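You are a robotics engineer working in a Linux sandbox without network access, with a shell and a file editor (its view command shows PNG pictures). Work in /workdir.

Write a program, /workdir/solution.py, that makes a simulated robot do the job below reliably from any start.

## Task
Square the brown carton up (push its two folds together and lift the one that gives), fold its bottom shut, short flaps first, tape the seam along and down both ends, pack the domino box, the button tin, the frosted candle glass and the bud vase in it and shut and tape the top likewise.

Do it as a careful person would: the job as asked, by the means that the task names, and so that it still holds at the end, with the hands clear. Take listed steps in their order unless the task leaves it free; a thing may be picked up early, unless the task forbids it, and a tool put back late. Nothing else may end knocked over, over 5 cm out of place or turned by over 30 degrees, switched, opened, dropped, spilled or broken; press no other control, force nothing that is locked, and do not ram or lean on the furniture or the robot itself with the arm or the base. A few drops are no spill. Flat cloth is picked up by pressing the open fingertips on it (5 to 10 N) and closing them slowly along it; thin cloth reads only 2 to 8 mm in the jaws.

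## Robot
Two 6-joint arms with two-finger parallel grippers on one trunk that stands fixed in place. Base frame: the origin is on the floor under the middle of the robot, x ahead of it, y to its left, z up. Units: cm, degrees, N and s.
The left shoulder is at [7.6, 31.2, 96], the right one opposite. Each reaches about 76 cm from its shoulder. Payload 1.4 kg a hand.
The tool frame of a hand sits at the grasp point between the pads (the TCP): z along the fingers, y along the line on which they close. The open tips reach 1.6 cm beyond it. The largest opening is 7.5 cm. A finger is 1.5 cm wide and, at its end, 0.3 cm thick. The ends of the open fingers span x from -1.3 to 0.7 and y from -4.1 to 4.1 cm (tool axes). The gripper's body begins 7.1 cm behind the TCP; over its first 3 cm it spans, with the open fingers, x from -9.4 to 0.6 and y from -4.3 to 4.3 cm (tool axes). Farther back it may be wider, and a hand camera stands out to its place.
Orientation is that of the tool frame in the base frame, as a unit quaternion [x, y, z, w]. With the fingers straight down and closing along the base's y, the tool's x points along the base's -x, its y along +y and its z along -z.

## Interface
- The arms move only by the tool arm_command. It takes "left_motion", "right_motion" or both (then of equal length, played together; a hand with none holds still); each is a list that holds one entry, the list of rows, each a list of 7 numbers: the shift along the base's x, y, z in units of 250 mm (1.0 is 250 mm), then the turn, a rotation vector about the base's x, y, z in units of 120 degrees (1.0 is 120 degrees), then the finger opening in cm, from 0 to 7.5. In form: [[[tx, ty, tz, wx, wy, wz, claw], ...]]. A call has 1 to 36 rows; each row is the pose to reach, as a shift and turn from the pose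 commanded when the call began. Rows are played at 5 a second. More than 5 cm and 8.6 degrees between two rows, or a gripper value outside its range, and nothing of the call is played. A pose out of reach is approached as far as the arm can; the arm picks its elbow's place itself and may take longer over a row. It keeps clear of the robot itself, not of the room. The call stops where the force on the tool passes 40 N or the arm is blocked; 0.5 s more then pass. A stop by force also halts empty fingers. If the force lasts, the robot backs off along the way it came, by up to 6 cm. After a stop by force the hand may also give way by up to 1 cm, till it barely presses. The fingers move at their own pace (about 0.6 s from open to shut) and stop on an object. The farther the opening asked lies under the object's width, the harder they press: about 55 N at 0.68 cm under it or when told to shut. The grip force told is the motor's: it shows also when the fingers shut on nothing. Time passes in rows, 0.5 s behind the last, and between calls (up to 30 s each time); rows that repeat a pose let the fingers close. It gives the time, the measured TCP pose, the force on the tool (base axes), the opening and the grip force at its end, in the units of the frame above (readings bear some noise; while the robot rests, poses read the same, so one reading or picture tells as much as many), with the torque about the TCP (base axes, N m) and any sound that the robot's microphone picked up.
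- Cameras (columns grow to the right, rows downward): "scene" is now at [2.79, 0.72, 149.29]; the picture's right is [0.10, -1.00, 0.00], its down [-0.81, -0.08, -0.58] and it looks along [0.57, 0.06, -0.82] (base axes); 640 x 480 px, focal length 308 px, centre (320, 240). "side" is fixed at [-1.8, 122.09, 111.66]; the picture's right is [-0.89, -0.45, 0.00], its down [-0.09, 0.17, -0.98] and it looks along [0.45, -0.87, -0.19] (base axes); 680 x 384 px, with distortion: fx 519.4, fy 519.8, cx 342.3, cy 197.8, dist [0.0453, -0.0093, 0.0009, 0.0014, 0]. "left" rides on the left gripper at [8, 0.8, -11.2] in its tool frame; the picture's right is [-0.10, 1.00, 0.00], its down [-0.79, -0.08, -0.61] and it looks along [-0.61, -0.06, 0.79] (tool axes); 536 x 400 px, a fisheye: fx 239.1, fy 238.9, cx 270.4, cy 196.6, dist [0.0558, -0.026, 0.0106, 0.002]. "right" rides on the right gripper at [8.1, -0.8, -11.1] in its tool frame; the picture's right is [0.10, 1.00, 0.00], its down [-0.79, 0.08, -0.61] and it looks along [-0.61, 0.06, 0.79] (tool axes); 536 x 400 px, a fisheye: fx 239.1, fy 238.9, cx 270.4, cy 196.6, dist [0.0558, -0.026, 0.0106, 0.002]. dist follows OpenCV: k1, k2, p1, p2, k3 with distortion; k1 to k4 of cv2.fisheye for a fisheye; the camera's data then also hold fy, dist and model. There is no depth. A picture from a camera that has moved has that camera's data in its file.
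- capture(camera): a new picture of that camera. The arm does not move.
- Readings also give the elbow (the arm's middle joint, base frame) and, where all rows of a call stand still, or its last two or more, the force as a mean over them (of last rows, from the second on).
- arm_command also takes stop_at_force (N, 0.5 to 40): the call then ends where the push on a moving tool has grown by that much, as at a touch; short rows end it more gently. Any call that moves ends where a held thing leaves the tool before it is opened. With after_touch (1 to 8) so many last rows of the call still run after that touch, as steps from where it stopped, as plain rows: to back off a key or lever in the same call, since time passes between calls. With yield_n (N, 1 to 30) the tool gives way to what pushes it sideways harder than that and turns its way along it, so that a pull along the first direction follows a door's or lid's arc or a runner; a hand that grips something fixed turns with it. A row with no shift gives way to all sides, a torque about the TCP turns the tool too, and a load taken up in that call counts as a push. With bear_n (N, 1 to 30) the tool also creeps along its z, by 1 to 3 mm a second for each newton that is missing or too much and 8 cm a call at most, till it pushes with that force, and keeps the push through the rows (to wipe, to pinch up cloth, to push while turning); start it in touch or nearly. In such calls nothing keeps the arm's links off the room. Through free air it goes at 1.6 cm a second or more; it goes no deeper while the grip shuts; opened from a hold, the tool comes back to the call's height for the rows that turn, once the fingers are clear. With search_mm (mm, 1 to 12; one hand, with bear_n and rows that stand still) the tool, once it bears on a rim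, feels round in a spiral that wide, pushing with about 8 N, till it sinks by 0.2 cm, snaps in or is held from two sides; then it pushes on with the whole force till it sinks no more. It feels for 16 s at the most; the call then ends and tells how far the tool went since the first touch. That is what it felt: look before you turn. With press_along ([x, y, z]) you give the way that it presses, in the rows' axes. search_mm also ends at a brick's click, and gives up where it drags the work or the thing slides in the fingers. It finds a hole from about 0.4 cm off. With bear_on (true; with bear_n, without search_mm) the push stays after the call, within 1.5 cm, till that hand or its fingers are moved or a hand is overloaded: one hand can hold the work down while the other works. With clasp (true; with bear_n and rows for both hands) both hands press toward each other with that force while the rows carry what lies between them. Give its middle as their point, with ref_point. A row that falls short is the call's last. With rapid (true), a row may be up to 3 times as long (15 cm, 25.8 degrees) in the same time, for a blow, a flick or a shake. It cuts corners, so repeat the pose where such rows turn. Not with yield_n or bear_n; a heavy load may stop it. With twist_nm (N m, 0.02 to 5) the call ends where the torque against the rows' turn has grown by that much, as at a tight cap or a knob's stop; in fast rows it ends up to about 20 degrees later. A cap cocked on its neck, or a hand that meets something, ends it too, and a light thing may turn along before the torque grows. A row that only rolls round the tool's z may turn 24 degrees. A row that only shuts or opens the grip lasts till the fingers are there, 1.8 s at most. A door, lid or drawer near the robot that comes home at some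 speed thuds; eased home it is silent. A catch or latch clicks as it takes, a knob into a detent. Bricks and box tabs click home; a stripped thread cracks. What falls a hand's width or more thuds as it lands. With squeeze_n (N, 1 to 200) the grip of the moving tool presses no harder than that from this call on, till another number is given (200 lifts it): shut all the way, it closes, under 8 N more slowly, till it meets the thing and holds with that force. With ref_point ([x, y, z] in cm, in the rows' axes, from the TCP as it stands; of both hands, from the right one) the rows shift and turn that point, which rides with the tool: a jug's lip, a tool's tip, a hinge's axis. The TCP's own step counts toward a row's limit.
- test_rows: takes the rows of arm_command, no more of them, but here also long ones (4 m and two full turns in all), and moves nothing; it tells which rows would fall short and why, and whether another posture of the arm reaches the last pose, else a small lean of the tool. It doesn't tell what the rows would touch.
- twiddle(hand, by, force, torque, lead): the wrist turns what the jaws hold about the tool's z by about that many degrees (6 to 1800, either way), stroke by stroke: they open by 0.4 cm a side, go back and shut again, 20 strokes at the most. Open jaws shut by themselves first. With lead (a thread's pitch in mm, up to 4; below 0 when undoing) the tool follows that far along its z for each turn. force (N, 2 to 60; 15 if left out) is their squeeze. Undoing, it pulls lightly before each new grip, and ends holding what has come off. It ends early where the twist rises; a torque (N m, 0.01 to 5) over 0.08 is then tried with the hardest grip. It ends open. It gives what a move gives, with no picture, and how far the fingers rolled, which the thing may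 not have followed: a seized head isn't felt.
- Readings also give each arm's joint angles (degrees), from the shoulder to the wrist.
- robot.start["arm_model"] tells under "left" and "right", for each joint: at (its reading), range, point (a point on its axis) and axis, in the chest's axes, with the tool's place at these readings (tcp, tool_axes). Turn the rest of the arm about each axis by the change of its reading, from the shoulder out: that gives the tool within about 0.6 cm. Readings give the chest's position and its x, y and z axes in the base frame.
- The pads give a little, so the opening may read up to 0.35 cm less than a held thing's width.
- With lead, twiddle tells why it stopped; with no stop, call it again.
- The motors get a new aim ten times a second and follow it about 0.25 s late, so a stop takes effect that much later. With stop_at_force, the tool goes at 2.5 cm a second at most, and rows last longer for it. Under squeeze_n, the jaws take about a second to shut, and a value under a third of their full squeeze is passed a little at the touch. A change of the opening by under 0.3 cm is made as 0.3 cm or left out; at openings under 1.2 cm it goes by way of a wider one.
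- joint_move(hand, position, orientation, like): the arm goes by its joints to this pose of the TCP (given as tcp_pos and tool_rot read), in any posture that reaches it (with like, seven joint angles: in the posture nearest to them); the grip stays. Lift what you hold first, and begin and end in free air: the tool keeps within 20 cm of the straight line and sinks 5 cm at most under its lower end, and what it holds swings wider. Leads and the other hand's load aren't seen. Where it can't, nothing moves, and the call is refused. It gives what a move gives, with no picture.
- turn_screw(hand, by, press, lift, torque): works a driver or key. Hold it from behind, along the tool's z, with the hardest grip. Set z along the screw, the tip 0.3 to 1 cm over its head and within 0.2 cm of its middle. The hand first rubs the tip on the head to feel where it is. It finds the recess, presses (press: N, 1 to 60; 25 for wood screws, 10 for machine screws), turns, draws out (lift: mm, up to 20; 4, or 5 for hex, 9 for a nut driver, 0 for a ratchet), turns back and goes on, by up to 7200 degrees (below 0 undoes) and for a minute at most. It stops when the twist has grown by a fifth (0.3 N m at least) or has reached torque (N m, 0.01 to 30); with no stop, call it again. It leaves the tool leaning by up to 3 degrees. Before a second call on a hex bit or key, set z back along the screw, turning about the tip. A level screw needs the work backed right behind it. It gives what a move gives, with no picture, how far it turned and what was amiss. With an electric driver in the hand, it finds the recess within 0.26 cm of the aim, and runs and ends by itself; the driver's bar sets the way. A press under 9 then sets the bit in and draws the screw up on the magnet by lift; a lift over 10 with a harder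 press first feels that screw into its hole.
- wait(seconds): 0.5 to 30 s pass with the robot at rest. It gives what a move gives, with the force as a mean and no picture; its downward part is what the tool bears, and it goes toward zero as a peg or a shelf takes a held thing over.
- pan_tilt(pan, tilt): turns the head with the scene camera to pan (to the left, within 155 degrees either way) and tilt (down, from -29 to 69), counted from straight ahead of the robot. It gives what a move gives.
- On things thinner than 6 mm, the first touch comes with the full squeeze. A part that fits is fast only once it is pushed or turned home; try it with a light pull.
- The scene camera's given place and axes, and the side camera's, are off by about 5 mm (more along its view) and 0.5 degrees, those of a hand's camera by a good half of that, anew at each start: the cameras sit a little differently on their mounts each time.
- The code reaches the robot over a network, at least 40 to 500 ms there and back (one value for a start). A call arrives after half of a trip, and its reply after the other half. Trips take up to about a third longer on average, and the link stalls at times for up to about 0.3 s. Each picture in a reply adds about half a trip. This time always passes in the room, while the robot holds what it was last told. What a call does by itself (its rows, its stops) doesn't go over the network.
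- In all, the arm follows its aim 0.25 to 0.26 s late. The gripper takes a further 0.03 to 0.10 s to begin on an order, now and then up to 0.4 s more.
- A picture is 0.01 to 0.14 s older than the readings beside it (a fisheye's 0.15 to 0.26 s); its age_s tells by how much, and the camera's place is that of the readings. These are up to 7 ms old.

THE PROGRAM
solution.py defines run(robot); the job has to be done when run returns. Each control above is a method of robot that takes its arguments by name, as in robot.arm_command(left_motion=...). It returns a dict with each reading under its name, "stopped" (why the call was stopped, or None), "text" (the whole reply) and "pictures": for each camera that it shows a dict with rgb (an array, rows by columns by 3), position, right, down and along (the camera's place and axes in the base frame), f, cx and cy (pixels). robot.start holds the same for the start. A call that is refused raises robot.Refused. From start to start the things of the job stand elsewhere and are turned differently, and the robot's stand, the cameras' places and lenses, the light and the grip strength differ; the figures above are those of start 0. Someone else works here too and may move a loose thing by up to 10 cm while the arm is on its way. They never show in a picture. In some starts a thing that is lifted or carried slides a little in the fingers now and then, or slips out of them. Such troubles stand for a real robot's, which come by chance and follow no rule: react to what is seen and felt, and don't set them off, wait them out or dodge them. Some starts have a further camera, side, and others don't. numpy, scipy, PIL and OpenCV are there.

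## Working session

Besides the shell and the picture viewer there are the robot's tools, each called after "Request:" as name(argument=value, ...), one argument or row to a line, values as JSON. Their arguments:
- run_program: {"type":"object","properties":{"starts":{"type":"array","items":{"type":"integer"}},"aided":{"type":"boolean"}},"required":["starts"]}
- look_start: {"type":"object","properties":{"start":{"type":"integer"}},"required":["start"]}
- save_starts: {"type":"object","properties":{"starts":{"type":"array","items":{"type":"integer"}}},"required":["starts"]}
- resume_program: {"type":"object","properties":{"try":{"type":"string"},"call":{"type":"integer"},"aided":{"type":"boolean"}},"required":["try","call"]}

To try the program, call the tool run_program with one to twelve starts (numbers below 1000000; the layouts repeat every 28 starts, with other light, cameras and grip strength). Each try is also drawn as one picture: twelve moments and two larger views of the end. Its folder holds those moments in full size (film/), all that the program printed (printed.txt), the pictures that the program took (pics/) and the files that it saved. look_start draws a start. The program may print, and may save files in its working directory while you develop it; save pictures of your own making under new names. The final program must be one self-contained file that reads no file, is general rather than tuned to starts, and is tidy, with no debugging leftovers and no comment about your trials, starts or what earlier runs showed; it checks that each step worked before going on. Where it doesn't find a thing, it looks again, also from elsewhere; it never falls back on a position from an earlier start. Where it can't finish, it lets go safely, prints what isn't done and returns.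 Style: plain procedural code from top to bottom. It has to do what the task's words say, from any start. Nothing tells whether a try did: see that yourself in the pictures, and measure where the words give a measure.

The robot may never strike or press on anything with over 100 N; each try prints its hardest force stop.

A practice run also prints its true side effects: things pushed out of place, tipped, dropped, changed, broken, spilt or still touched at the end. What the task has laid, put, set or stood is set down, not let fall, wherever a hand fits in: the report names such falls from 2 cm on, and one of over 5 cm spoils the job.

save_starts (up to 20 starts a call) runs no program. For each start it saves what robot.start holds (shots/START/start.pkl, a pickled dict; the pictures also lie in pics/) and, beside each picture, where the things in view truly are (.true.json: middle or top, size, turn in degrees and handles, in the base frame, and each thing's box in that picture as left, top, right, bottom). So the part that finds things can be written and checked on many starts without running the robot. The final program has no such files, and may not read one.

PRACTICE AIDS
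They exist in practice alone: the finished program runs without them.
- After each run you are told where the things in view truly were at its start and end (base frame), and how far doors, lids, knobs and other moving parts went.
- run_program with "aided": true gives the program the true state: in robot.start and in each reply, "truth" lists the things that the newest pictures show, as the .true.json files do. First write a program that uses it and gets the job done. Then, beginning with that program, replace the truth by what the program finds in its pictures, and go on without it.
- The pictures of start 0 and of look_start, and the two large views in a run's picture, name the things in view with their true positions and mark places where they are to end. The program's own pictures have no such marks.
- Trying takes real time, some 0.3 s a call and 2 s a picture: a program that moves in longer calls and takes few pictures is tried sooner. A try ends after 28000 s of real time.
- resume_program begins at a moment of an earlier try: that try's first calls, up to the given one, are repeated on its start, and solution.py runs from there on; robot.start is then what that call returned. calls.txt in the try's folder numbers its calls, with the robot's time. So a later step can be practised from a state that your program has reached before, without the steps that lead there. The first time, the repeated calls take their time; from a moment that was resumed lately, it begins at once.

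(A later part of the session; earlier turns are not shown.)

Request:
run_program(
  starts=[30,58,5,3],
  aided=true,
)

```text
start 30: the program ran to its end; ended at 254 s after 131 calls; force stops 1, the hardest at 40 N; side effects: sold carton left bottom is still touched; picture: runs/100_start30/film.png
truly, at the start (base frame, cm): brown carton middle [45.9, 0.6, 74.2], turned -94.0 degrees; domino box middle [76.9, 38.0, 75.7], turned -177.0 degrees; brown carton inside top [41.4, 0.9, 81.8], turned -94.0 degrees; button tin middle [66.2, 24.9, 75.7], turned 152.0 degrees; frosted candle glass middle [71.4, -9.8, 77.2], turned 155.0 degrees; bud vase middle [73.3, -26.9, 77.6], turned -66.0 degrees; brown carton back bottom flap middle [35.9, -13.7, 75.1], turned to 0.0 degrees (shut 90.0, open 0.0); brown carton front bottom flap middle [37.0, 1.2, 74.2], turned to 0.0 degrees (shut 90.0, open 0.0); brown carton left bottom flap middle [37.6, 4.7, 74.8], turned to 0.0 degrees (shut 90.0, open 0.0); short shaker middle [42.5, 40.0, 76.7], turned -101.0 degrees; brown carton back wall middle [44.7, -14.4, 75.1], turned to 178.0 degrees (shut 90.0, open 0.0); brown carton left wall middle [46.1, 4.1, 74.8], turned to 2.0 degrees (shut 90.0, open 0.0); tall shaker middle [46.5, 26.0, 78.7], turned -81.0 degrees; brown carton back top flap middle [53.6, -15.0, 75.1], turned to 0.0 degrees (shut 90.0, open 0.0); brown carton front top flap middle [54.7, -0.1, 74.2], turned to 0.0 degrees (shut 90.0, open 0.0); brown carton left top flap middle [54.6, 3.4, 74.8], turned to 0.0 degrees (shut 90.0, open 0.0)
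truly, at the end (base frame, cm): brown carton middle [42.2, 8.7, 86.6], turned -89.0 degrees; domino box middle [56.7, 42.8, 75.7], turned 168.0 degrees; brown carton inside top [49.9, 8.9, 91.1], turned -89.0 degrees; button tin middle [60.1, 28.2, 75.7], turned 151.0 degrees; frosted candle glass middle [66.0, -18.1, 77.2], turned 151.0 degrees; bud vase middle [65.9, -32.1, 77.6], turned -68.0 degrees; brown carton left bottom flap middle [46.3, 13.5, 95.1], turned to 1.8 degrees (shut 90.0, open 0.0); brown carton right bottom flap middle [46.5, -8.7, 95.1], turned to -1.2 degrees (shut 90.0, open 0.0); brown carton front bottom flap middle [42.2, 8.7, 95.5], turned to -1.4 degrees (shut 90.0, open 0.0); brown carton left wall middle [46.4, 13.5, 86.6], turned to 31.5 degrees (shut 90.0, open 0.0); brown carton back bottom flap middle [51.0, -3.8, 95.5], turned to -4.2 degrees (shut 90.0, open 0.0); brown carton right wall middle [46.6, -8.7, 86.6], turned to 31.5 degrees (shut 90.0, open 0.0); brown carton back wall middle [50.7, -3.9, 86.6], turned to 148.5 degrees (shut 90.0, open 0.0); brown carton left top flap middle [46.5, 13.6, 78.2], turned to -1.0 degrees (shut 90.0, open 0.0); tall shaker middle [46.5, 26.0, 78.7], turned -81.0 degrees; brown carton right top flap middle [46.6, -8.7, 78.2], turned to -0.1 degrees (shut 90.0, open 0.0)
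truly, parts that move: brown carton back bottom flap turns from 90 (shut) to 0 (open) degrees: 0 at the start, -14.7 to 0 on the way, -4.2 at the end; brown carton front bottom flap turns from 90 (shut) to 0 (open) degrees: 0 at the start, -9.6 to 0.1 on the way, -1.4 at the end; brown carton left bottom flap turns from 90 (shut) to 0 (open) degrees: 0 at the start, -4.5 to 12.6 on the way, 1.8 at the end; brown carton back wall turns from 90 (shut) to 0 (open) degrees: 178 at the start, 90.5 to 178 on the way, 148.5 at the end; brown carton left wall turns from 90 (shut) to 0 (open) degrees: 2 at the start, 2 to 89.5 on the way, 31.5 at the end; brown carton back top flap turns from 90 (shut) to 0 (open) degrees: 0 at the start, -2.4 to 2.3 on the way, 0.2 at the end; brown carton front top flap turns from 90 (shut) to 0 (open) degrees: 0 at the start, -9.8 to 11 on the way, 1.4 at the end; brown carton left top flap turns from 90 (shut) to 0 (open) degrees: 0 at the start, -7.2 to 0 on the way, -1 at the end
<run_path>.Trouble: an arm was stopped on its way

start 58: the program ran to its end; ended at 230 s after 118 calls; force stops 1, the hardest at 40 N; side effects: none; picture: runs/100_start58/film.png
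truly, at the start (base frame, cm): brown carton middle [45.9, 0.6, 74.2], turned -94.0 degrees; domino box middle [76.9, 38.0, 75.7], turned -177.0 degrees; brown carton inside top [41.4, 0.9, 81.8], turned -94.0 degrees; button tin middle [66.2, 24.9, 75.7], turned 152.0 degrees; frosted candle glass middle [71.4, -9.8, 77.2], turned 155.0 degrees; bud vase middle [73.3, -26.9, 77.6], turned -66.0 degrees; short shaker middle [42.5, 40.0, 76.7], turned -101.0 degrees; tall shaker middle [46.5, 26.0, 78.7], turned -81.0 degrees; red tape gun middle [54.9, -40.8, 76.9], turned 6.0 degrees; brown carton right bottom flap middle [36.0, -17.3, 74.4], turned to -0.0 degrees (shut 90.0, open 0.0); brown carton back bottom flap middle [35.9, -13.7, 75.1], turned to 0.0 degrees (shut 90.0, open 0.0); brown carton back wall middle [44.7, -14.4, 75.1], turned to 178.0 degrees (shut 90.0, open 0.0)
truly, at the end (base frame, cm): brown carton middle [41.6, 8.6, 86.6], turned -88.0 degrees; domino box middle [57.3, 42.8, 75.7], turned 168.0 degrees; brown carton inside top [49.3, 8.8, 91.1], turned -88.0 degrees; button tin middle [60.6, 27.7, 75.7], turned 153.0 degrees; frosted candle glass middle [66.6, -17.5, 77.2], turned 138.0 degrees; bud vase middle [73.3, -26.9, 77.6], turned -66.0 degrees; brown carton left bottom flap middle [45.8, 13.4, 95.1], turned to -0.9 degrees (shut 90.0, open 0.0); brown carton front bottom flap middle [41.6, 8.6, 95.5], turned to -0.4 degrees (shut 90.0, open 0.0); brown carton left wall middle [45.7, 13.4, 86.6], turned to 30.9 degrees (shut 90.0, open 0.0); brown carton right bottom flap middle [45.9, -8.8, 95.1], turned to -1.2 degrees (shut 90.0, open 0.0); brown carton back bottom flap middle [50.2, -4.0, 95.5], turned to -2.0 degrees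 (shut 90.0, open 0.0); brown carton right wall middle [46.0, -8.8, 86.6], turned to 30.9 degrees (shut 90.0, open 0.0); brown carton back wall middle [50.1, -4.0, 86.6], turned to 149.1 degrees (shut 90.0, open 0.0); brown carton left top flap middle [45.8, 13.4, 78.2], turned to -1.4 degrees (shut 90.0, open 0.0); brown carton front top flap middle [41.7, 8.6, 77.8], turned to 0.9 degrees (shut 90.0, open 0.0); tall shaker middle [46.5, 26.0, 78.7], turned -81.0 degrees
truly, parts that move: brown carton right bottom flap turns from 90 (shut) to 0 (open) degrees: -0 at the start, -5.8 to -0 on the way, -1.2 at the end; brown carton back bottom flap turns from 90 (shut) to 0 (open) degrees: 0 at the start, -10.9 to 2.9 on the way, -2 at the end; brown carton back wall turns from 90 (shut) to 0 (open) degrees: 178 at the start, 91.5 to 178 on the way, 149.1 at the end; brown carton left bottom flap turns from 90 (shut) to 0 (open) degrees: 0 at the start, -4.7 to 14.8 on the way, -0.9 at the end; brown carton left wall turns from 90 (shut) to 0 (open) degrees: 2 at the start, 2 to 88.5 on the way, 30.9 at the end; brown carton front bottom flap turns from 90 (shut) to 0 (open) degrees: 0 at the start, -9.9 to 0.1 on the way, -0.4 at the end; brown carton back top flap turns from 90 (shut) to 0 (open) degrees: 0 at the start, -2.3 to 3.7 on the way, 0.6 at the end; brown carton left top flap turns from 90 (shut) to 0 (open) degrees: 0 at the start, -7.2 to 0 on the way, -1.4 at the end
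<run_path>.Trouble: an arm was stopped on its way

start 5: the program ran to its end; ended at 50 s after 26 calls; force stops 0; side effects: domino box was let fall 4 cm into its place; picture: runs/100_start5/film.png
truly, at the start (base frame, cm): brown carton middle [40.0, 0.5, 74.2], turned -64.0 degrees; domino box middle [59.5, 24.2, 75.7], turned 39.0 degrees; brown carton inside top [35.9, -1.4, 81.8], turned -64.0 degrees; button tin middle [51.2, 42.5, 75.7], turned -45.0 degrees; frosted candle glass middle [64.0, 0.1, 77.2], turned 93.0 degrees; bud vase middle [61.6, -25.0, 77.6], turned 88.0 degrees; tall shaker middle [41.5, 26.0, 78.7], turned -81.0 degrees; brown carton back bottom flap middle [38.5, -16.8, 75.1], turned to 0.0 degrees (shut 90.0, open 0.0); brown carton front bottom flap middle [31.9, -3.3, 74.2], turned to 0.0 degrees (shut 90.0, open 0.0); brown carton left bottom flap middle [30.8, 0.0, 74.8], turned to 0.0 degrees (shut 90.0, open 0.0); brown carton left wall middle [38.4, 3.7, 74.8], turned to 2.0 degrees (shut 90.0, open 0.0); brown carton back wall middle [46.5, -13.0, 75.1], turned to 178.0 degrees (shut 90.0, open 0.0); brown carton left top flap middle [46.1, 7.4, 74.8], turned to 0.0 degrees (shut 90.0, open 0.0); brown carton front top flap middle [48.0, 4.4, 74.2], turned to 0.0 degrees (shut 90.0, open 0.0); short shaker middle [37.5, 40.0, 76.7], turned -101.0 degrees; brown carton back top flap middle [54.5, -9.1, 75.1], turned to 0.0 degrees (shut 90.0, open 0.0)
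truly, at the end (base frame, cm): domino box middle [59.7, 23.9, 75.7], turned 39.0 degrees; brown carton inside top [35.9, -1.4, 81.8], turned -64.0 degrees; button tin middle [51.2, 42.5, 75.7], turned -45.0 degrees; frosted candle glass middle [64.0, 0.1, 77.2], turned 93.0 degrees; bud vase middle [61.6, -25.0, 77.6], turned 88.0 degrees; tall shaker middle [41.5, 26.0, 78.7], turned -81.0 degrees; brown carton left top flap middle [46.1, 7.4, 74.8], turned to 0.0 degrees (shut 90.0, open 0.0); brown carton front top flap middle [48.0, 4.4, 74.2], turned to 0.0 degrees (shut 90.0, open 0.0); leaflet middle [82.1, 5.9, 87.3], turned -96.0 degrees; short shaker middle [37.5, 40.0, 76.7], turned -101.0 degrees; brown carton left wall middle [38.4, 3.7, 74.8], turned to 2.0 degrees (shut 90.0, open 0.0); red tape gun middle [47.9, -49.7, 76.9], turned 43.0 degrees; brown carton back top flap middle [54.5, -9.1, 75.1], turned to 0.0 degrees (shut 90.0, open 0.0); brown carton left bottom flap middle [30.8, 0.0, 74.8], turned to 0.0 degrees (shut 90.0, open 0.0); brown carton right bottom flap middle [40.3, -19.8, 74.4], turned to -0.0 degrees (shut 90.0, open 0.0); brown carton back bottom flap middle [38.5, -16.8, 75.1], turned to 0.0 degrees (shut 90.0, open 0.0)
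truly, parts that move: brown carton back bottom flap turns from 90 (shut) to 0 (open) degrees: 0 at the start, 0 to 0 on the way, 0 at the end; brown carton front bottom flap turns from 90 (shut) to 0 (open) degrees: 0 at the start, 0 to 0 on the way, 0 at the end; brown carton left bottom flap turns from 90 (shut) to 0 (open) degrees: 0 at the start, 0 to 0 on the way, 0 at the end; brown carton left wall turns from 90 (shut) to 0 (open) degrees: 2 at the start, 2 to 2 on the way, 2 at the end; brown carton back wall turns from 90 (shut) to 0 (open) degrees: 178 at the start, 178 to 178 on the way, 178 at the end; brown carton left top flap turns from 90 (shut) to 0 (open) degrees: 0 at the start, 0 to 0 on the way, 0 at the end; brown carton front top flap turns from 90 (shut) to 0 (open) degrees: 0 at the start, 0 to 0 on the way, 0 at the end; brown carton back top flap turns from 90 (shut) to 0 (open) degrees: 0 at the start, 0 to 0 on the way, 0 at the end
<run_path>.Trouble: an arm was stopped on its way

start 3: the program ran to its end; ended at 195 s after 94 calls; force stops 0; side effects: sold carton back bottom is still touched; sold carton front bottom is still touched; sold carton left bottom is still touched; picture: runs/100_start3/film.png
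truly, at the start (base frame, cm): brown carton middle [34.5, 5.5, 74.2], turned -90.0 degrees; domino box middle [55.8, 20.7, 75.7], turned -171.0 degrees; brown carton inside top [30.0, 5.5, 81.8], turned -90.0 degrees; button tin middle [54.7, 30.5, 75.7], turned 125.0 degrees; frosted candle glass middle [54.8, -4.5, 77.2], turned -79.0 degrees; bud vase middle [51.6, -26.7, 77.6], turned -38.0 degrees; tall shaker middle [31.5, 26.0, 78.7], turned -81.0 degrees; red tape gun middle [39.9, -40.8, 76.9], turned 6.0 degrees; brown carton left wall middle [34.5, 9.0, 74.8], turned to 2.0 degrees (shut 90.0, open 0.0); short shaker middle [27.5, 40.0, 76.7], turned -101.0 degrees; brown carton left bottom flap middle [26.0, 9.0, 74.8], turned to 0.0 degrees (shut 90.0, open 0.0); brown carton left top flap middle [43.0, 9.0, 74.8], turned to 0.0 degrees (shut 90.0, open 0.0); brown carton front bottom flap middle [25.6, 5.5, 74.2], turned to 0.0 degrees (shut 90.0, open 0.0); brown carton front top flap middle [43.4, 5.5, 74.2], turned to 0.0 degrees (shut 90.0, open 0.0); brown carton right bottom flap middle [26.0, -13.0, 74.4], turned to -0.0 degrees (shut 90.0, open 0.0); brown carton right wall middle [34.5, -13.0, 74.4], turned to 2.0 degrees (shut 90.0, open 0.0)
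truly, at the end (base frame, cm): brown carton middle [36.9, -10.2, 86.6], turned -88.0 degrees; domino box middle [51.7, 45.8, 75.7], turned -161.0 degrees; brown carton inside top [44.4, -10.0, 91.4], turned -88.0 degrees; button tin middle [54.7, 30.5, 75.7], turned 125.0 degrees; frosted candle glass middle [64.2, -43.9, 77.2], turned 150.0 degrees; bud vase middle [64.0, -32.3, 77.6], turned -129.0 degrees; brown carton back bottom flap middle [47.6, 0.8, 95.9], turned to -6.4 degrees (shut 90.0, open 0.0); brown carton left bottom flap middle [42.0, 5.9, 95.3], turned to 10.9 degrees (shut 90.0, open 0.0); brown carton back wall middle [47.5, 0.7, 87.0], turned to 45.0 degrees (shut 90.0, open 0.0); brown carton front bottom flap middle [36.7, -10.2, 95.5], turned to 0.7 degrees (shut 90.0, open 0.0); brown carton left wall middle [41.7, 6.4, 86.8], turned to 135.0 degrees (shut 90.0, open 0.0); brown carton right bottom flap middle [42.5, -15.9, 95.3], turned to -1.4 degrees (shut 90.0, open 0.0); brown carton back top flap middle [47.9, 0.8, 78.1], turned to -0.7 degrees (shut 90.0, open 0.0); brown carton left top flap middle [42.0, 6.4, 78.3], turned to -1.3 degrees (shut 90.0, open 0.0); brown carton right wall middle [42.7, -15.8, 86.8], turned to 135.0 degrees (shut 90.0, open 0.0); brown carton front top flap middle [37.4, -10.2, 77.8], turned to 2.4 degrees (shut 90.0, open 0.0)
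truly, parts that move: brown carton left wall turns from 90 (shut) to 0 (open) degrees: 2 at the start, 2 to 135 on the way, 135 at the end; brown carton left bottom flap turns from 90 (shut) to 0 (open) degrees: 0 at the start, 0 to 10.9 on the way, 10.9 at the end; brown carton left top flap turns from 90 (shut) to 0 (open) degrees: 0 at the start, -1.4 to 0 on the way, -1.3 at the end; brown carton front bottom flap turns from 90 (shut) to 0 (open) degrees: 0 at the start, -4.2 to 0.7 on the way, 0.7 at the end; brown carton front top flap turns from 90 (shut) to 0 (open) degrees: 0 at the start, 0 to 2.7 on the way, 2.4 at the end; brown carton right bottom flap turns from 90 (shut) to 0 (open) degrees: -0 at the start, -4.4 to -0 on the way, -1.4 at the end; brown carton right wall turns from 90 (shut) to 0 (open) degrees: 2 at the start, 2 to 135 on the way, 135 at the end; brown carton right top flap turns from 90 (shut) to 0 (open) degrees: -0 at the start, -0.2 to 0.5 on the way, -0.2 at the end
<run_path>.Trouble: an arm was stopped on its way
```

```bash
cd /workdir && for s in 30 58 5 3; do echo "== $s"; grep -v '^#' runs/100_start$s/log.txt | grep -E 'File|MARK' | tail -6 | cut -c1-110; grep '^#' runs/100_start$s/log.txt | tail -3 | cut -c1-330; done
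```

```text
== 30
  File "solution.py", line 1691, in run
  File "solution.py", line 1477, in run
  File "solution.py", line 1408, in shut_bottom
  File "solution.py", line 810, in fold
  File "solution.py", line 1543, in move
  File "solution.py", line 264, in move
#129 capture scene
#130 t=252 | L [ 48.4  16.9 103.5] e[-0.5 -0.1 -0.1] r[0. 1. 0.] F[ 0. -0. -0.] g5.98 | R [ 48.4 -17.1 103.5] e[-0.2  0.2 -0.1] r[ 0.  1. -0.] F[ 0. -0.  0.] g4.08  
#131 t=254 | L [ 48.5  16.5 100.1] e[-0.6  1.   8.7] r[-1. -6. -0.] F[  8. -10. -28.] g5.98 | R [ 48.8 -17.1 100.7] e[ 0.  -0.4  2.6] r[ 3. -3.  0.] F[ 2.  0. -9.] g4.08 stopped in row 3 (left hand): the force on the tool passed its limit at 40 N (the readings 
== 58
  File "solution.py", line 1691, in run
  File "solution.py", line 1477, in run
  File "solution.py", line 1408, in shut_bottom
  File "solution.py", line 810, in fold
  File "solution.py", line 1543, in move
  File "solution.py", line 264, in move
#116 capture scene
#117 t=229 | L [ 43.7  14.4 103.8] e[ 0.  -0.1  0.2] r[-0. -0. -0.] F[ 0. -0. -1.] g5.98 | R [ 57.  -16.6 103.4] e[-0.2  0.  -0.3] r[ 0.  1. -0.] F[-0. -0.  0.] g3.95  
#118 t=230 | L [ 43.5  14.2 100.4] e[-0.7  1.2  9. ] r[ 0.  1. -0.] F[ 15. -14. -36.] g5.98 | R [ 57.2 -16.6 100.7] e[ 0.1 -0.5  2.6] r[ 2. -2.  1.] F[ 3. -0. -6.] g3.95 stopped in row 3 (left hand): the force on the tool passed its limit at 40 N (the readings 
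== 5
  File "solution.py", line 1359, in <genexpr>
  File "solution.py", line 1209, in shift
  File "solution.py", line 1185, in take
  File "solution.py", line 1155, in rise
  File "solution.py", line 1543, in move
  File "solution.py", line 264, in move
#24 t=45 | L [59.1 23.4 76.4] e[-0.1 -0.3 -0.2] r[-0. -0.  0.] F[-1. -0.  0.] g4.88  
#25 t=47 | L [59.3 23.4 79.5] e[ 0.1 -0.3 -0.1] r[-0. -0.  0.] F[-1. -0.  0.] g4.88  
#26 t=50 | L [59.1 23.5 91.8] e[ 1.  -0.3 -9.2] r[ 0. -2.  0.] F[-21.  -6.  23.] g0.38 stopped in row 5 (left hand): the held thing left the tool; the commanded pose is now the  
== 3
  File "solution.py", line 1691, in run
  File "solution.py", line 1477, in run
  File "solution.py", line 1402, in shut_bottom
  File "solution.py", line 781, in bend_walls
  File "solution.py", line 1543, in move
  File "solution.py", line 264, in move
#92 t=188 | L [37.9 10.  97.4] e[-0.1 -0.   0.1] r[-0. -0. -1.] F[ 0. -0. -0.] g7.45  
#93 t=190 | L [40.9 12.  97.2] e[ 2.9  2.  -0.1] r[ 3. -6.  4.] F[-4. -4.  0.] g0.75  
#94 t=195 | L [35.8  0.6 97.1] e[-3.1  4.1 -1.8] r[8. 7. 3.] F[  4. -10.  -4.] g0.26 | R [47.4  1.3 97.5] e[ 2.5 -2.5  0.7] r[-2. -3. -3.] F[-2.  6. -4.] g0.29 stopped in row 19 (left hand): the held thing left the tool; the commanded pose is now the 
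```

```bash
cd /workdir && ./lg 100_start30 'MARK handy' 170 'END' | cut -c1-200 | head -70
```

```text
MARK handy 86 t=156
 see 0.98 [48.1 -10.6 74.3] turn 1.3 shear -88.7 flaps [0.0, 0.0, 0.0, 0.0]
#88 L [47.8 10.3 92.4] e[0.2 -0.4 0.1] F[-1 1 0] g0.95 | R [48.1 -32.2 92] e[-0.3 0.2 -0.3] F[0 0 1] g1.19 
#89 L [47.4 10.5 77.1] e[-0.2 -0.3 -0.6] F[0 2 2] g0.51 | R [48.8 -32.3 77.3] e[0.2 0 -0.4] F[0 -1 1] g1.19 
#90 L [47.5 10.4 75.8] e[-0.1 -0.4 0.8] F[0 -1 -2] g0.51 | R [48.9 -32.3 75.6] e[0.3 0 0.7] F[0 1 -2] g1.19 
#91 L [47.4 10.4 75.7] e[0.6 -0.5 1.6] F[0 -1 -5] g0.48 | R [49.3 -29 75.7] e[0.9 -1.7 0.8] F[-1 4 -4] g1.22 
#92 L [47.3 10 75.9] e[0.6 4.7 -0.6] F[0 -12 -5] g0.37 | R [48.8 -27.3 81.6] e[0.8 -5.5 -1.3] F[0 12 -2] g1.33 
 wall 24.8 bot 0 0 0 -
#93 L [47.3 10.2 75.8] e[0.5 1.3 0.9] F[0 -5 -5] g0.48 | R [49.1 -14.4 90.6] e[0.4 -0.6 0.4] F[-1 2 -2] g1.39 
 wall 89.5 bot 0 0 0 -
#94 L [47.4 10.5 75.7] e[0.7 -0.8 1.7] F[0 0 -5] g0.48 | R [49.5 -25.3 85.6] e[0.2 -0.2 0] F[0 0 0] g1.39 
 wall 43.9 bot 0 0 0 -
#95 L [47.8 10.6 92.2] e[0.2 -0.2 -0.1] F[0 1 0] g0.51 | R [49.4 -29.2 94.1] e[0.1 -0.1 -0.6] F[0 -1 2] g1.39 
#96 L [29.7 41.7 106.2] e[-0.3 -0.3 0.2] F[1 0 -2] g7.51 | R [30.1 -42 106.2] e[0.1 0 0.2] F[0 0 -1] g7.45 
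flat or open (0.12, array([51.9, -9.6, 3.2, -88.7])) (0.95, array([47.7, -8.3, 1.7, -56.4]))
 wall 31.3 bot - 0 - 0 [47.5 -8.4 78.3] -87.8
MARK open 97 t=181
 see 0.95 [47.7 -8.3 78.3] turn 1.9 shear -57.1 flaps [0.0, 0.0, 0.0, 0.0] ERR [0.2 0.1 0.1] -0.4 max 0.4
 wall 31.3 bot - 0 - 0 [47.5 -8.4 78.3] -87.8
#99 R [33.6 -15.4 91.9] e[-0.3 -0.2 -0.5] F[3 3 -2] g7.45 
#100 R [39 -15.1 82.7] e[-0.1 0 -0.1] F[1 1 -1] g4.45 
 wall 31.5 bot 0 0 0 0 [48.5 -8.2 78.3] -85.9
#101 R [42.8 -14.9 93.6] e[0.4 0 0.5] F[-1 -1 0] g0.27 
 wall 26.8 bot 0 -11 0 0 [49.9 -7.9 83.4] -73.1
#102 R [46.7 -10.2 99.2] e[0.1 -0.3 -0.5] F[0 0 1] g0.27 
 wall 39.2 bot 0 -8 0 0 [41.6 -4.8 87.3] -49.0
#103 R [47 -10 98.1] e[-0.3 0 1.7] F[1 3 -5] g0.27 
 wall 39.2 bot 0 -1 0 0 [41.8 -4.1 86.8] -49.2
#104 L [38.9 9.9 103.7] e[0 -0.1 -0.1] F[0 0 1] g7.51 
#105 L [38.8 9.7 97.3] e[-0.1 -0.2 0] F[0 0 0] g7.51 
#106 L [41.6 11.6 97.2] e[2.8 1.6 -0.1] F[-4 -3 1] g0.82 
 wall 2.0 bot -3 -11 4 0 [44.5 -2.8 86.8] -81.5
#107 L [42.1 10.9 97] e[2.2 14.4 -1.9] F[2 -27 -9] g0.75 | R [49 -8 98.1] e[3.1 -11.8 1.3] F[2 23 -14] g1.16 
 wall 2.0 bot -9 -5 10 -4 [47.2 -2.1 86.6] -73.8
#108 L [39.5 10.8 96.8] e[4.2 7.3 -0.5] F[-5 -18 -5] g0.78 | R [47.2 -9.2 97.9] e[-3.5 -5.7 1.4] F[5 15 -10] g0.85 
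 wall 2.0 bot -7 -14 7 -2 [45.1 -2.5 86.5] -73.7
#109 L [38.5 8.9 97.1] e[3.2 5.4 -0.2] F[-4 -14 -5] g5.10 
#110 L [37.7 9.2 101.9] e[2.4 5.7 -2.9] F[-5 -11 5] g5.24 
 wall 40.2 bot -7 -3 12 -1 [42.2 0 89] -42.0
MARK bent 110 t=213
#111 L [43.4 9.6 104.4] e[-0.1 -0.1 0] F[0 0 0] g7.51 
#112 L [45.1 9.6 100] e[1.6 -0.1 2.6] F[-1 -2 -5] g7.51 
#113 L [43.8 8 98] e[0.4 0.4 0.7] F[0 -1 -2] g2.14 
#114 L [43.8 7.9 98] e[0.3 0.3 0.7] F[0 -1 -2] g0.00 
 wall 31.2 bot -2 -3 1 -1 [45.8 1.8 86.7] -57.4
#115 L [44 5.1 99.3] e[0.5 1.9 3.9] F[1 -2 -7] g0.00 
 wall 32.2 bot -2 -3 1 -1 [45.8 1.8 86.8] -56.5
#116 L [43.3 5.4 104.2] e[-0.2 0 0] F[0 0 0] g4.01 
 wall 35.1 bot -1 -3 1 -1 [45.8 1.9 86.9] -53.3
#117 L [46 8.3 98.1] e[-0.5 0.2 -0.3] F[1 -1 0] g0.00 
#118 L [48.9 7.7 98.5] e[-0.9 0 0.4] F[1 -1 -1] g0.00 
 wall 27.7 bot -1 -2 -4 -1 [47 2.4 86.8] -61.2
#119 L [49.1 5.7 97.9] e[-0.4 -0.1 0.7] F[1 -1 -2] g0.00 
 wall 27.6 bot -1 -2 -4 -1 [47.1 2.3 86.8] -61.4
#120 L [48.9 4.3 96.8] e[-0.1 -0.2 0.9] F[0 0 -2] g0.00 
 wall 26.5 bot -1 -1 -3 -1 [47.2 2.2 86.7] -62.9
#121 L [48.1 3.4 94.8] e[-0.1 -0.5 0.5] F[0 1 -1] g0.00 
 wall 26.5 bot -1 -1 -3 -1 [47.2 2.2 86.7] -62.9
#122 L [47.6 3.5 93.4] e[0.3 -0.2 0.7] F[0 0 -2] g0.00 
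 wall 26.1 bot -1 0 -2 -1 [47.2 2.2 86.6] -62.9
#123 L [47.7 3.6 93] e[1.4 -0.4 2.1] F[-1 -1 -5] g0.00 
 wall 26.1 bot -2 0 0 -1 [47.2 2.2 86.6] -62.9
#124 L [47.7 3.9 92.5] e[2.4 -0.7 3.1] F[-2 -1 -7] g0.00 
 wall 26.1 bot -4 -1 2 -1 [47.2 2.2 86.6] -62.9
#125 L [42.9 11.9 102.3] e[-0.1 0.2 -0.1] F[0 -1 0] g4.01 
 wall 34.1 bot -2 -2 -1 -1 [46.2 2.2 86.9] -54.1
#126 R [50.3 -4 98.1] e[-0.5 -0.5 1.6] F[1 3 -4] g3.98 
#127 R [51.3 -8.4 102.1] e[0.6 0.1 -0.4] F[-1 -1 1] g3.98 
#128 L [29.7 42 106] e[-0.3 0 0] F[1 0 0] g7.51 | R [30.3 -41.9 106] e[0.3 0.1 0] F[0 0 0] g7.48 
 see 0.74 [49 0.5 86.6] turn -0.4 shear -42.0 flaps [22.0, 42.0, 60.0, 5.0] ERR [2.2 -2.3 -0.4] 2.6 max 4.8
```

View /workdir/runs/100_start30/film.png

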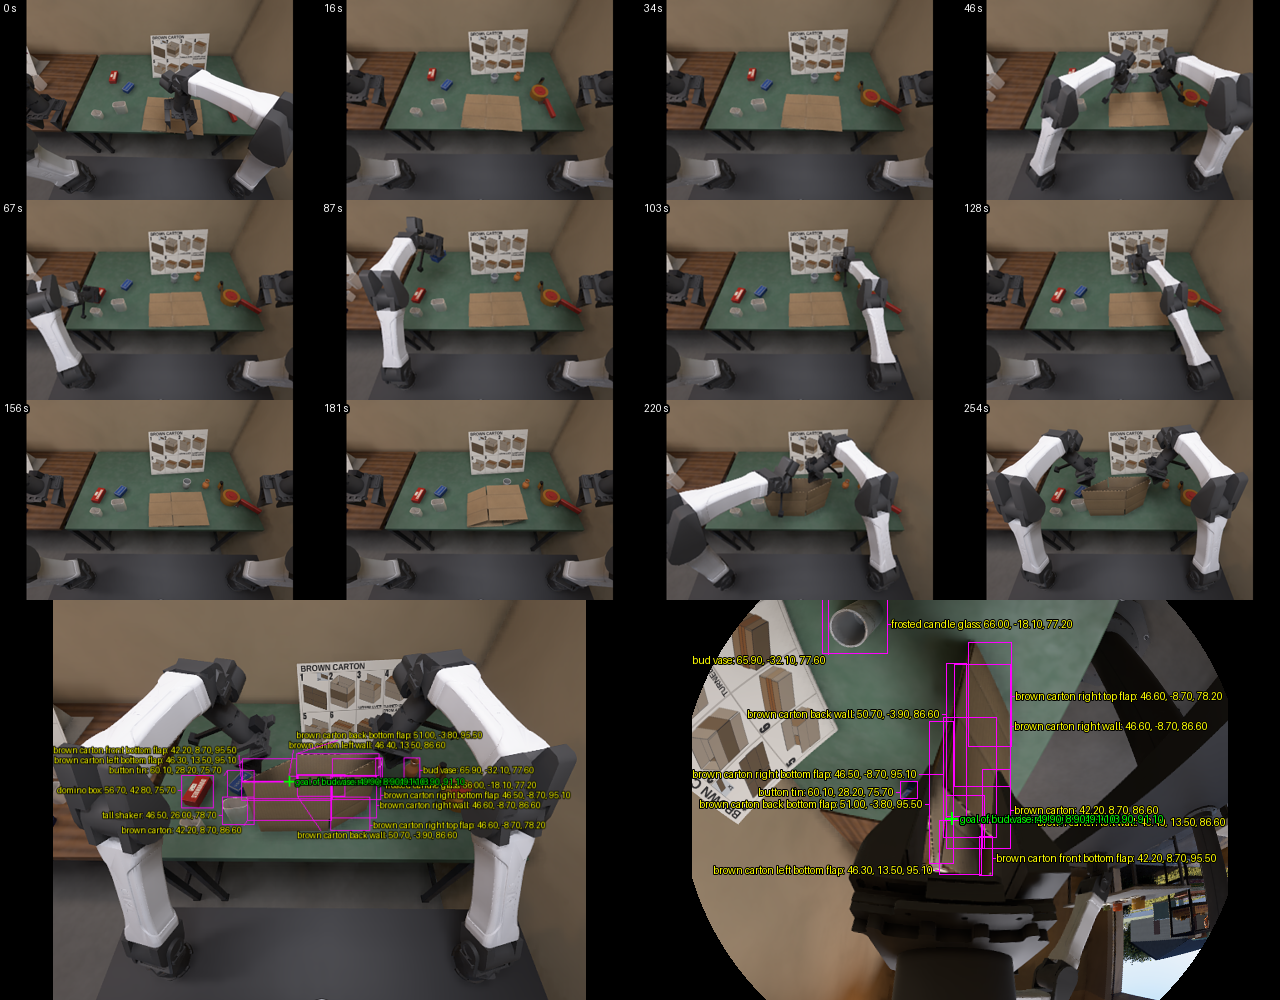

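```bash
cd /workdir && ./lg 100_start5 'MARK parked' 200 'END' | cut -c1-220 | head -16; ./lg 097_start5 'MARK parked' 200 'END' | cut -c1-220 | head -16;  grep -h 'left the tool' runs/*/log.txt | wc -l; grep -h -o 'stopped in row.*' runs/100_start5/calls.txt | head -3; tail -3 runs/100_start5/calls.txt | cut -c1-600
```

```text
MARK parked 19 t=36
 look box [-0.5, -0.3] 0; tin [-0.6, -0.3] -4; vase [-0.5, -0.5]; glass [-0.5, -0.3]; tall [-0.3, 0.0] -4; short [-0.4, -0.1] -2; gun [-0.7, -0.5] 0
plan domino box ('left', (0, 42, 0, 0, 0), (array([58., 28]), np.float64(-27.202598161765806)))
#21 L [58.5 23.5 80.2] e[-0.5 -0.4 -0.2] F[1 0 -1] g7.50 
hand sees domino box 7.2 [1.1 0.3] 0.8
#23 L [59.2 23.4 76.7] e[0 -0.3 0.1] F[0 0 0] g7.50 
#24 L [59.1 23.4 76.4] e[-0.1 -0.3 -0.2] F[-1 0 0] g4.88 
width 4.9
 domino box c=[59.6, 24.0, 75.7] y=39.0 t=0
#25 L [59.3 23.4 79.5] e[0.1 -0.3 -0.1] F[-1 0 0] g4.88 
#26 L [59.1 23.5 91.8] e[1 -0.3 -9.2] F[-21 -6 23] g0.38 stopped in row 5 (left hand): the held thing left the tool; the commanded pose is now the 
Traceback (most recent call last):
MARK parked 21 t=38
 look box [-0.4, -0.8] -1; tin [-0.4, -0.7] -4; vase [-0.5, -0.9]; glass [-0.2, -0.8]; tall [-0.3, -0.5] -2; short [-0.3, -0.5] -0; gun [-0.6, -0.9] 2
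plan domino box ('left', (0, 42, 0, 0, 0), (array([58., 28]), np.float64(-27.202598161765806)))
#23 L [58.7 23.1 80.4] e[-0.4 -0.3 0] F[1 1 -1] g7.50 
#24 L [59.2 23.1 80.5] e[0.1 -0.3 0.1] F[0 0 0] g7.50 
#25 L [58.9 23.5 80.2] e[-0.2 0.1 -0.2] F[0 0 0] g7.50 
hand sees domino box 6.8 [0.4 0.8] 1.5
#27 L [59.1 23.5 76.8] e[0.2 0 0.2] F[0 0 0] g7.50 
#28 L [59.3 23.6 76.8] e[0.3 0 0.2] F[0 0 0] g4.88 
width 4.9
 domino box c=[59.7, 24.0, 75.7] y=38.0 t=0
#29 L [58.8 23.8 79] e[-0.2 0.2 -0.6] F[-1 -1 2] g4.88 
#30 L [59.5 23.7 101.9] e[0.5 0.1 0.9] F[-1 0 -1] g4.88 
#31 L [57.6 28.1 79.1] e[-0.4 0.1 -0.5] F[0 0 1] g4.88 
#32 L [58 28.1 76.7] e[0 0.1 0.3] F[2 0 -2] g4.88 
#33 L [58 28 76.8] e[0 0 0.4] F[2 -1 -2] g7.47 
4
24 45.4 s arm_command
25 46.7 s arm_command
26 49.5 s arm_command
```

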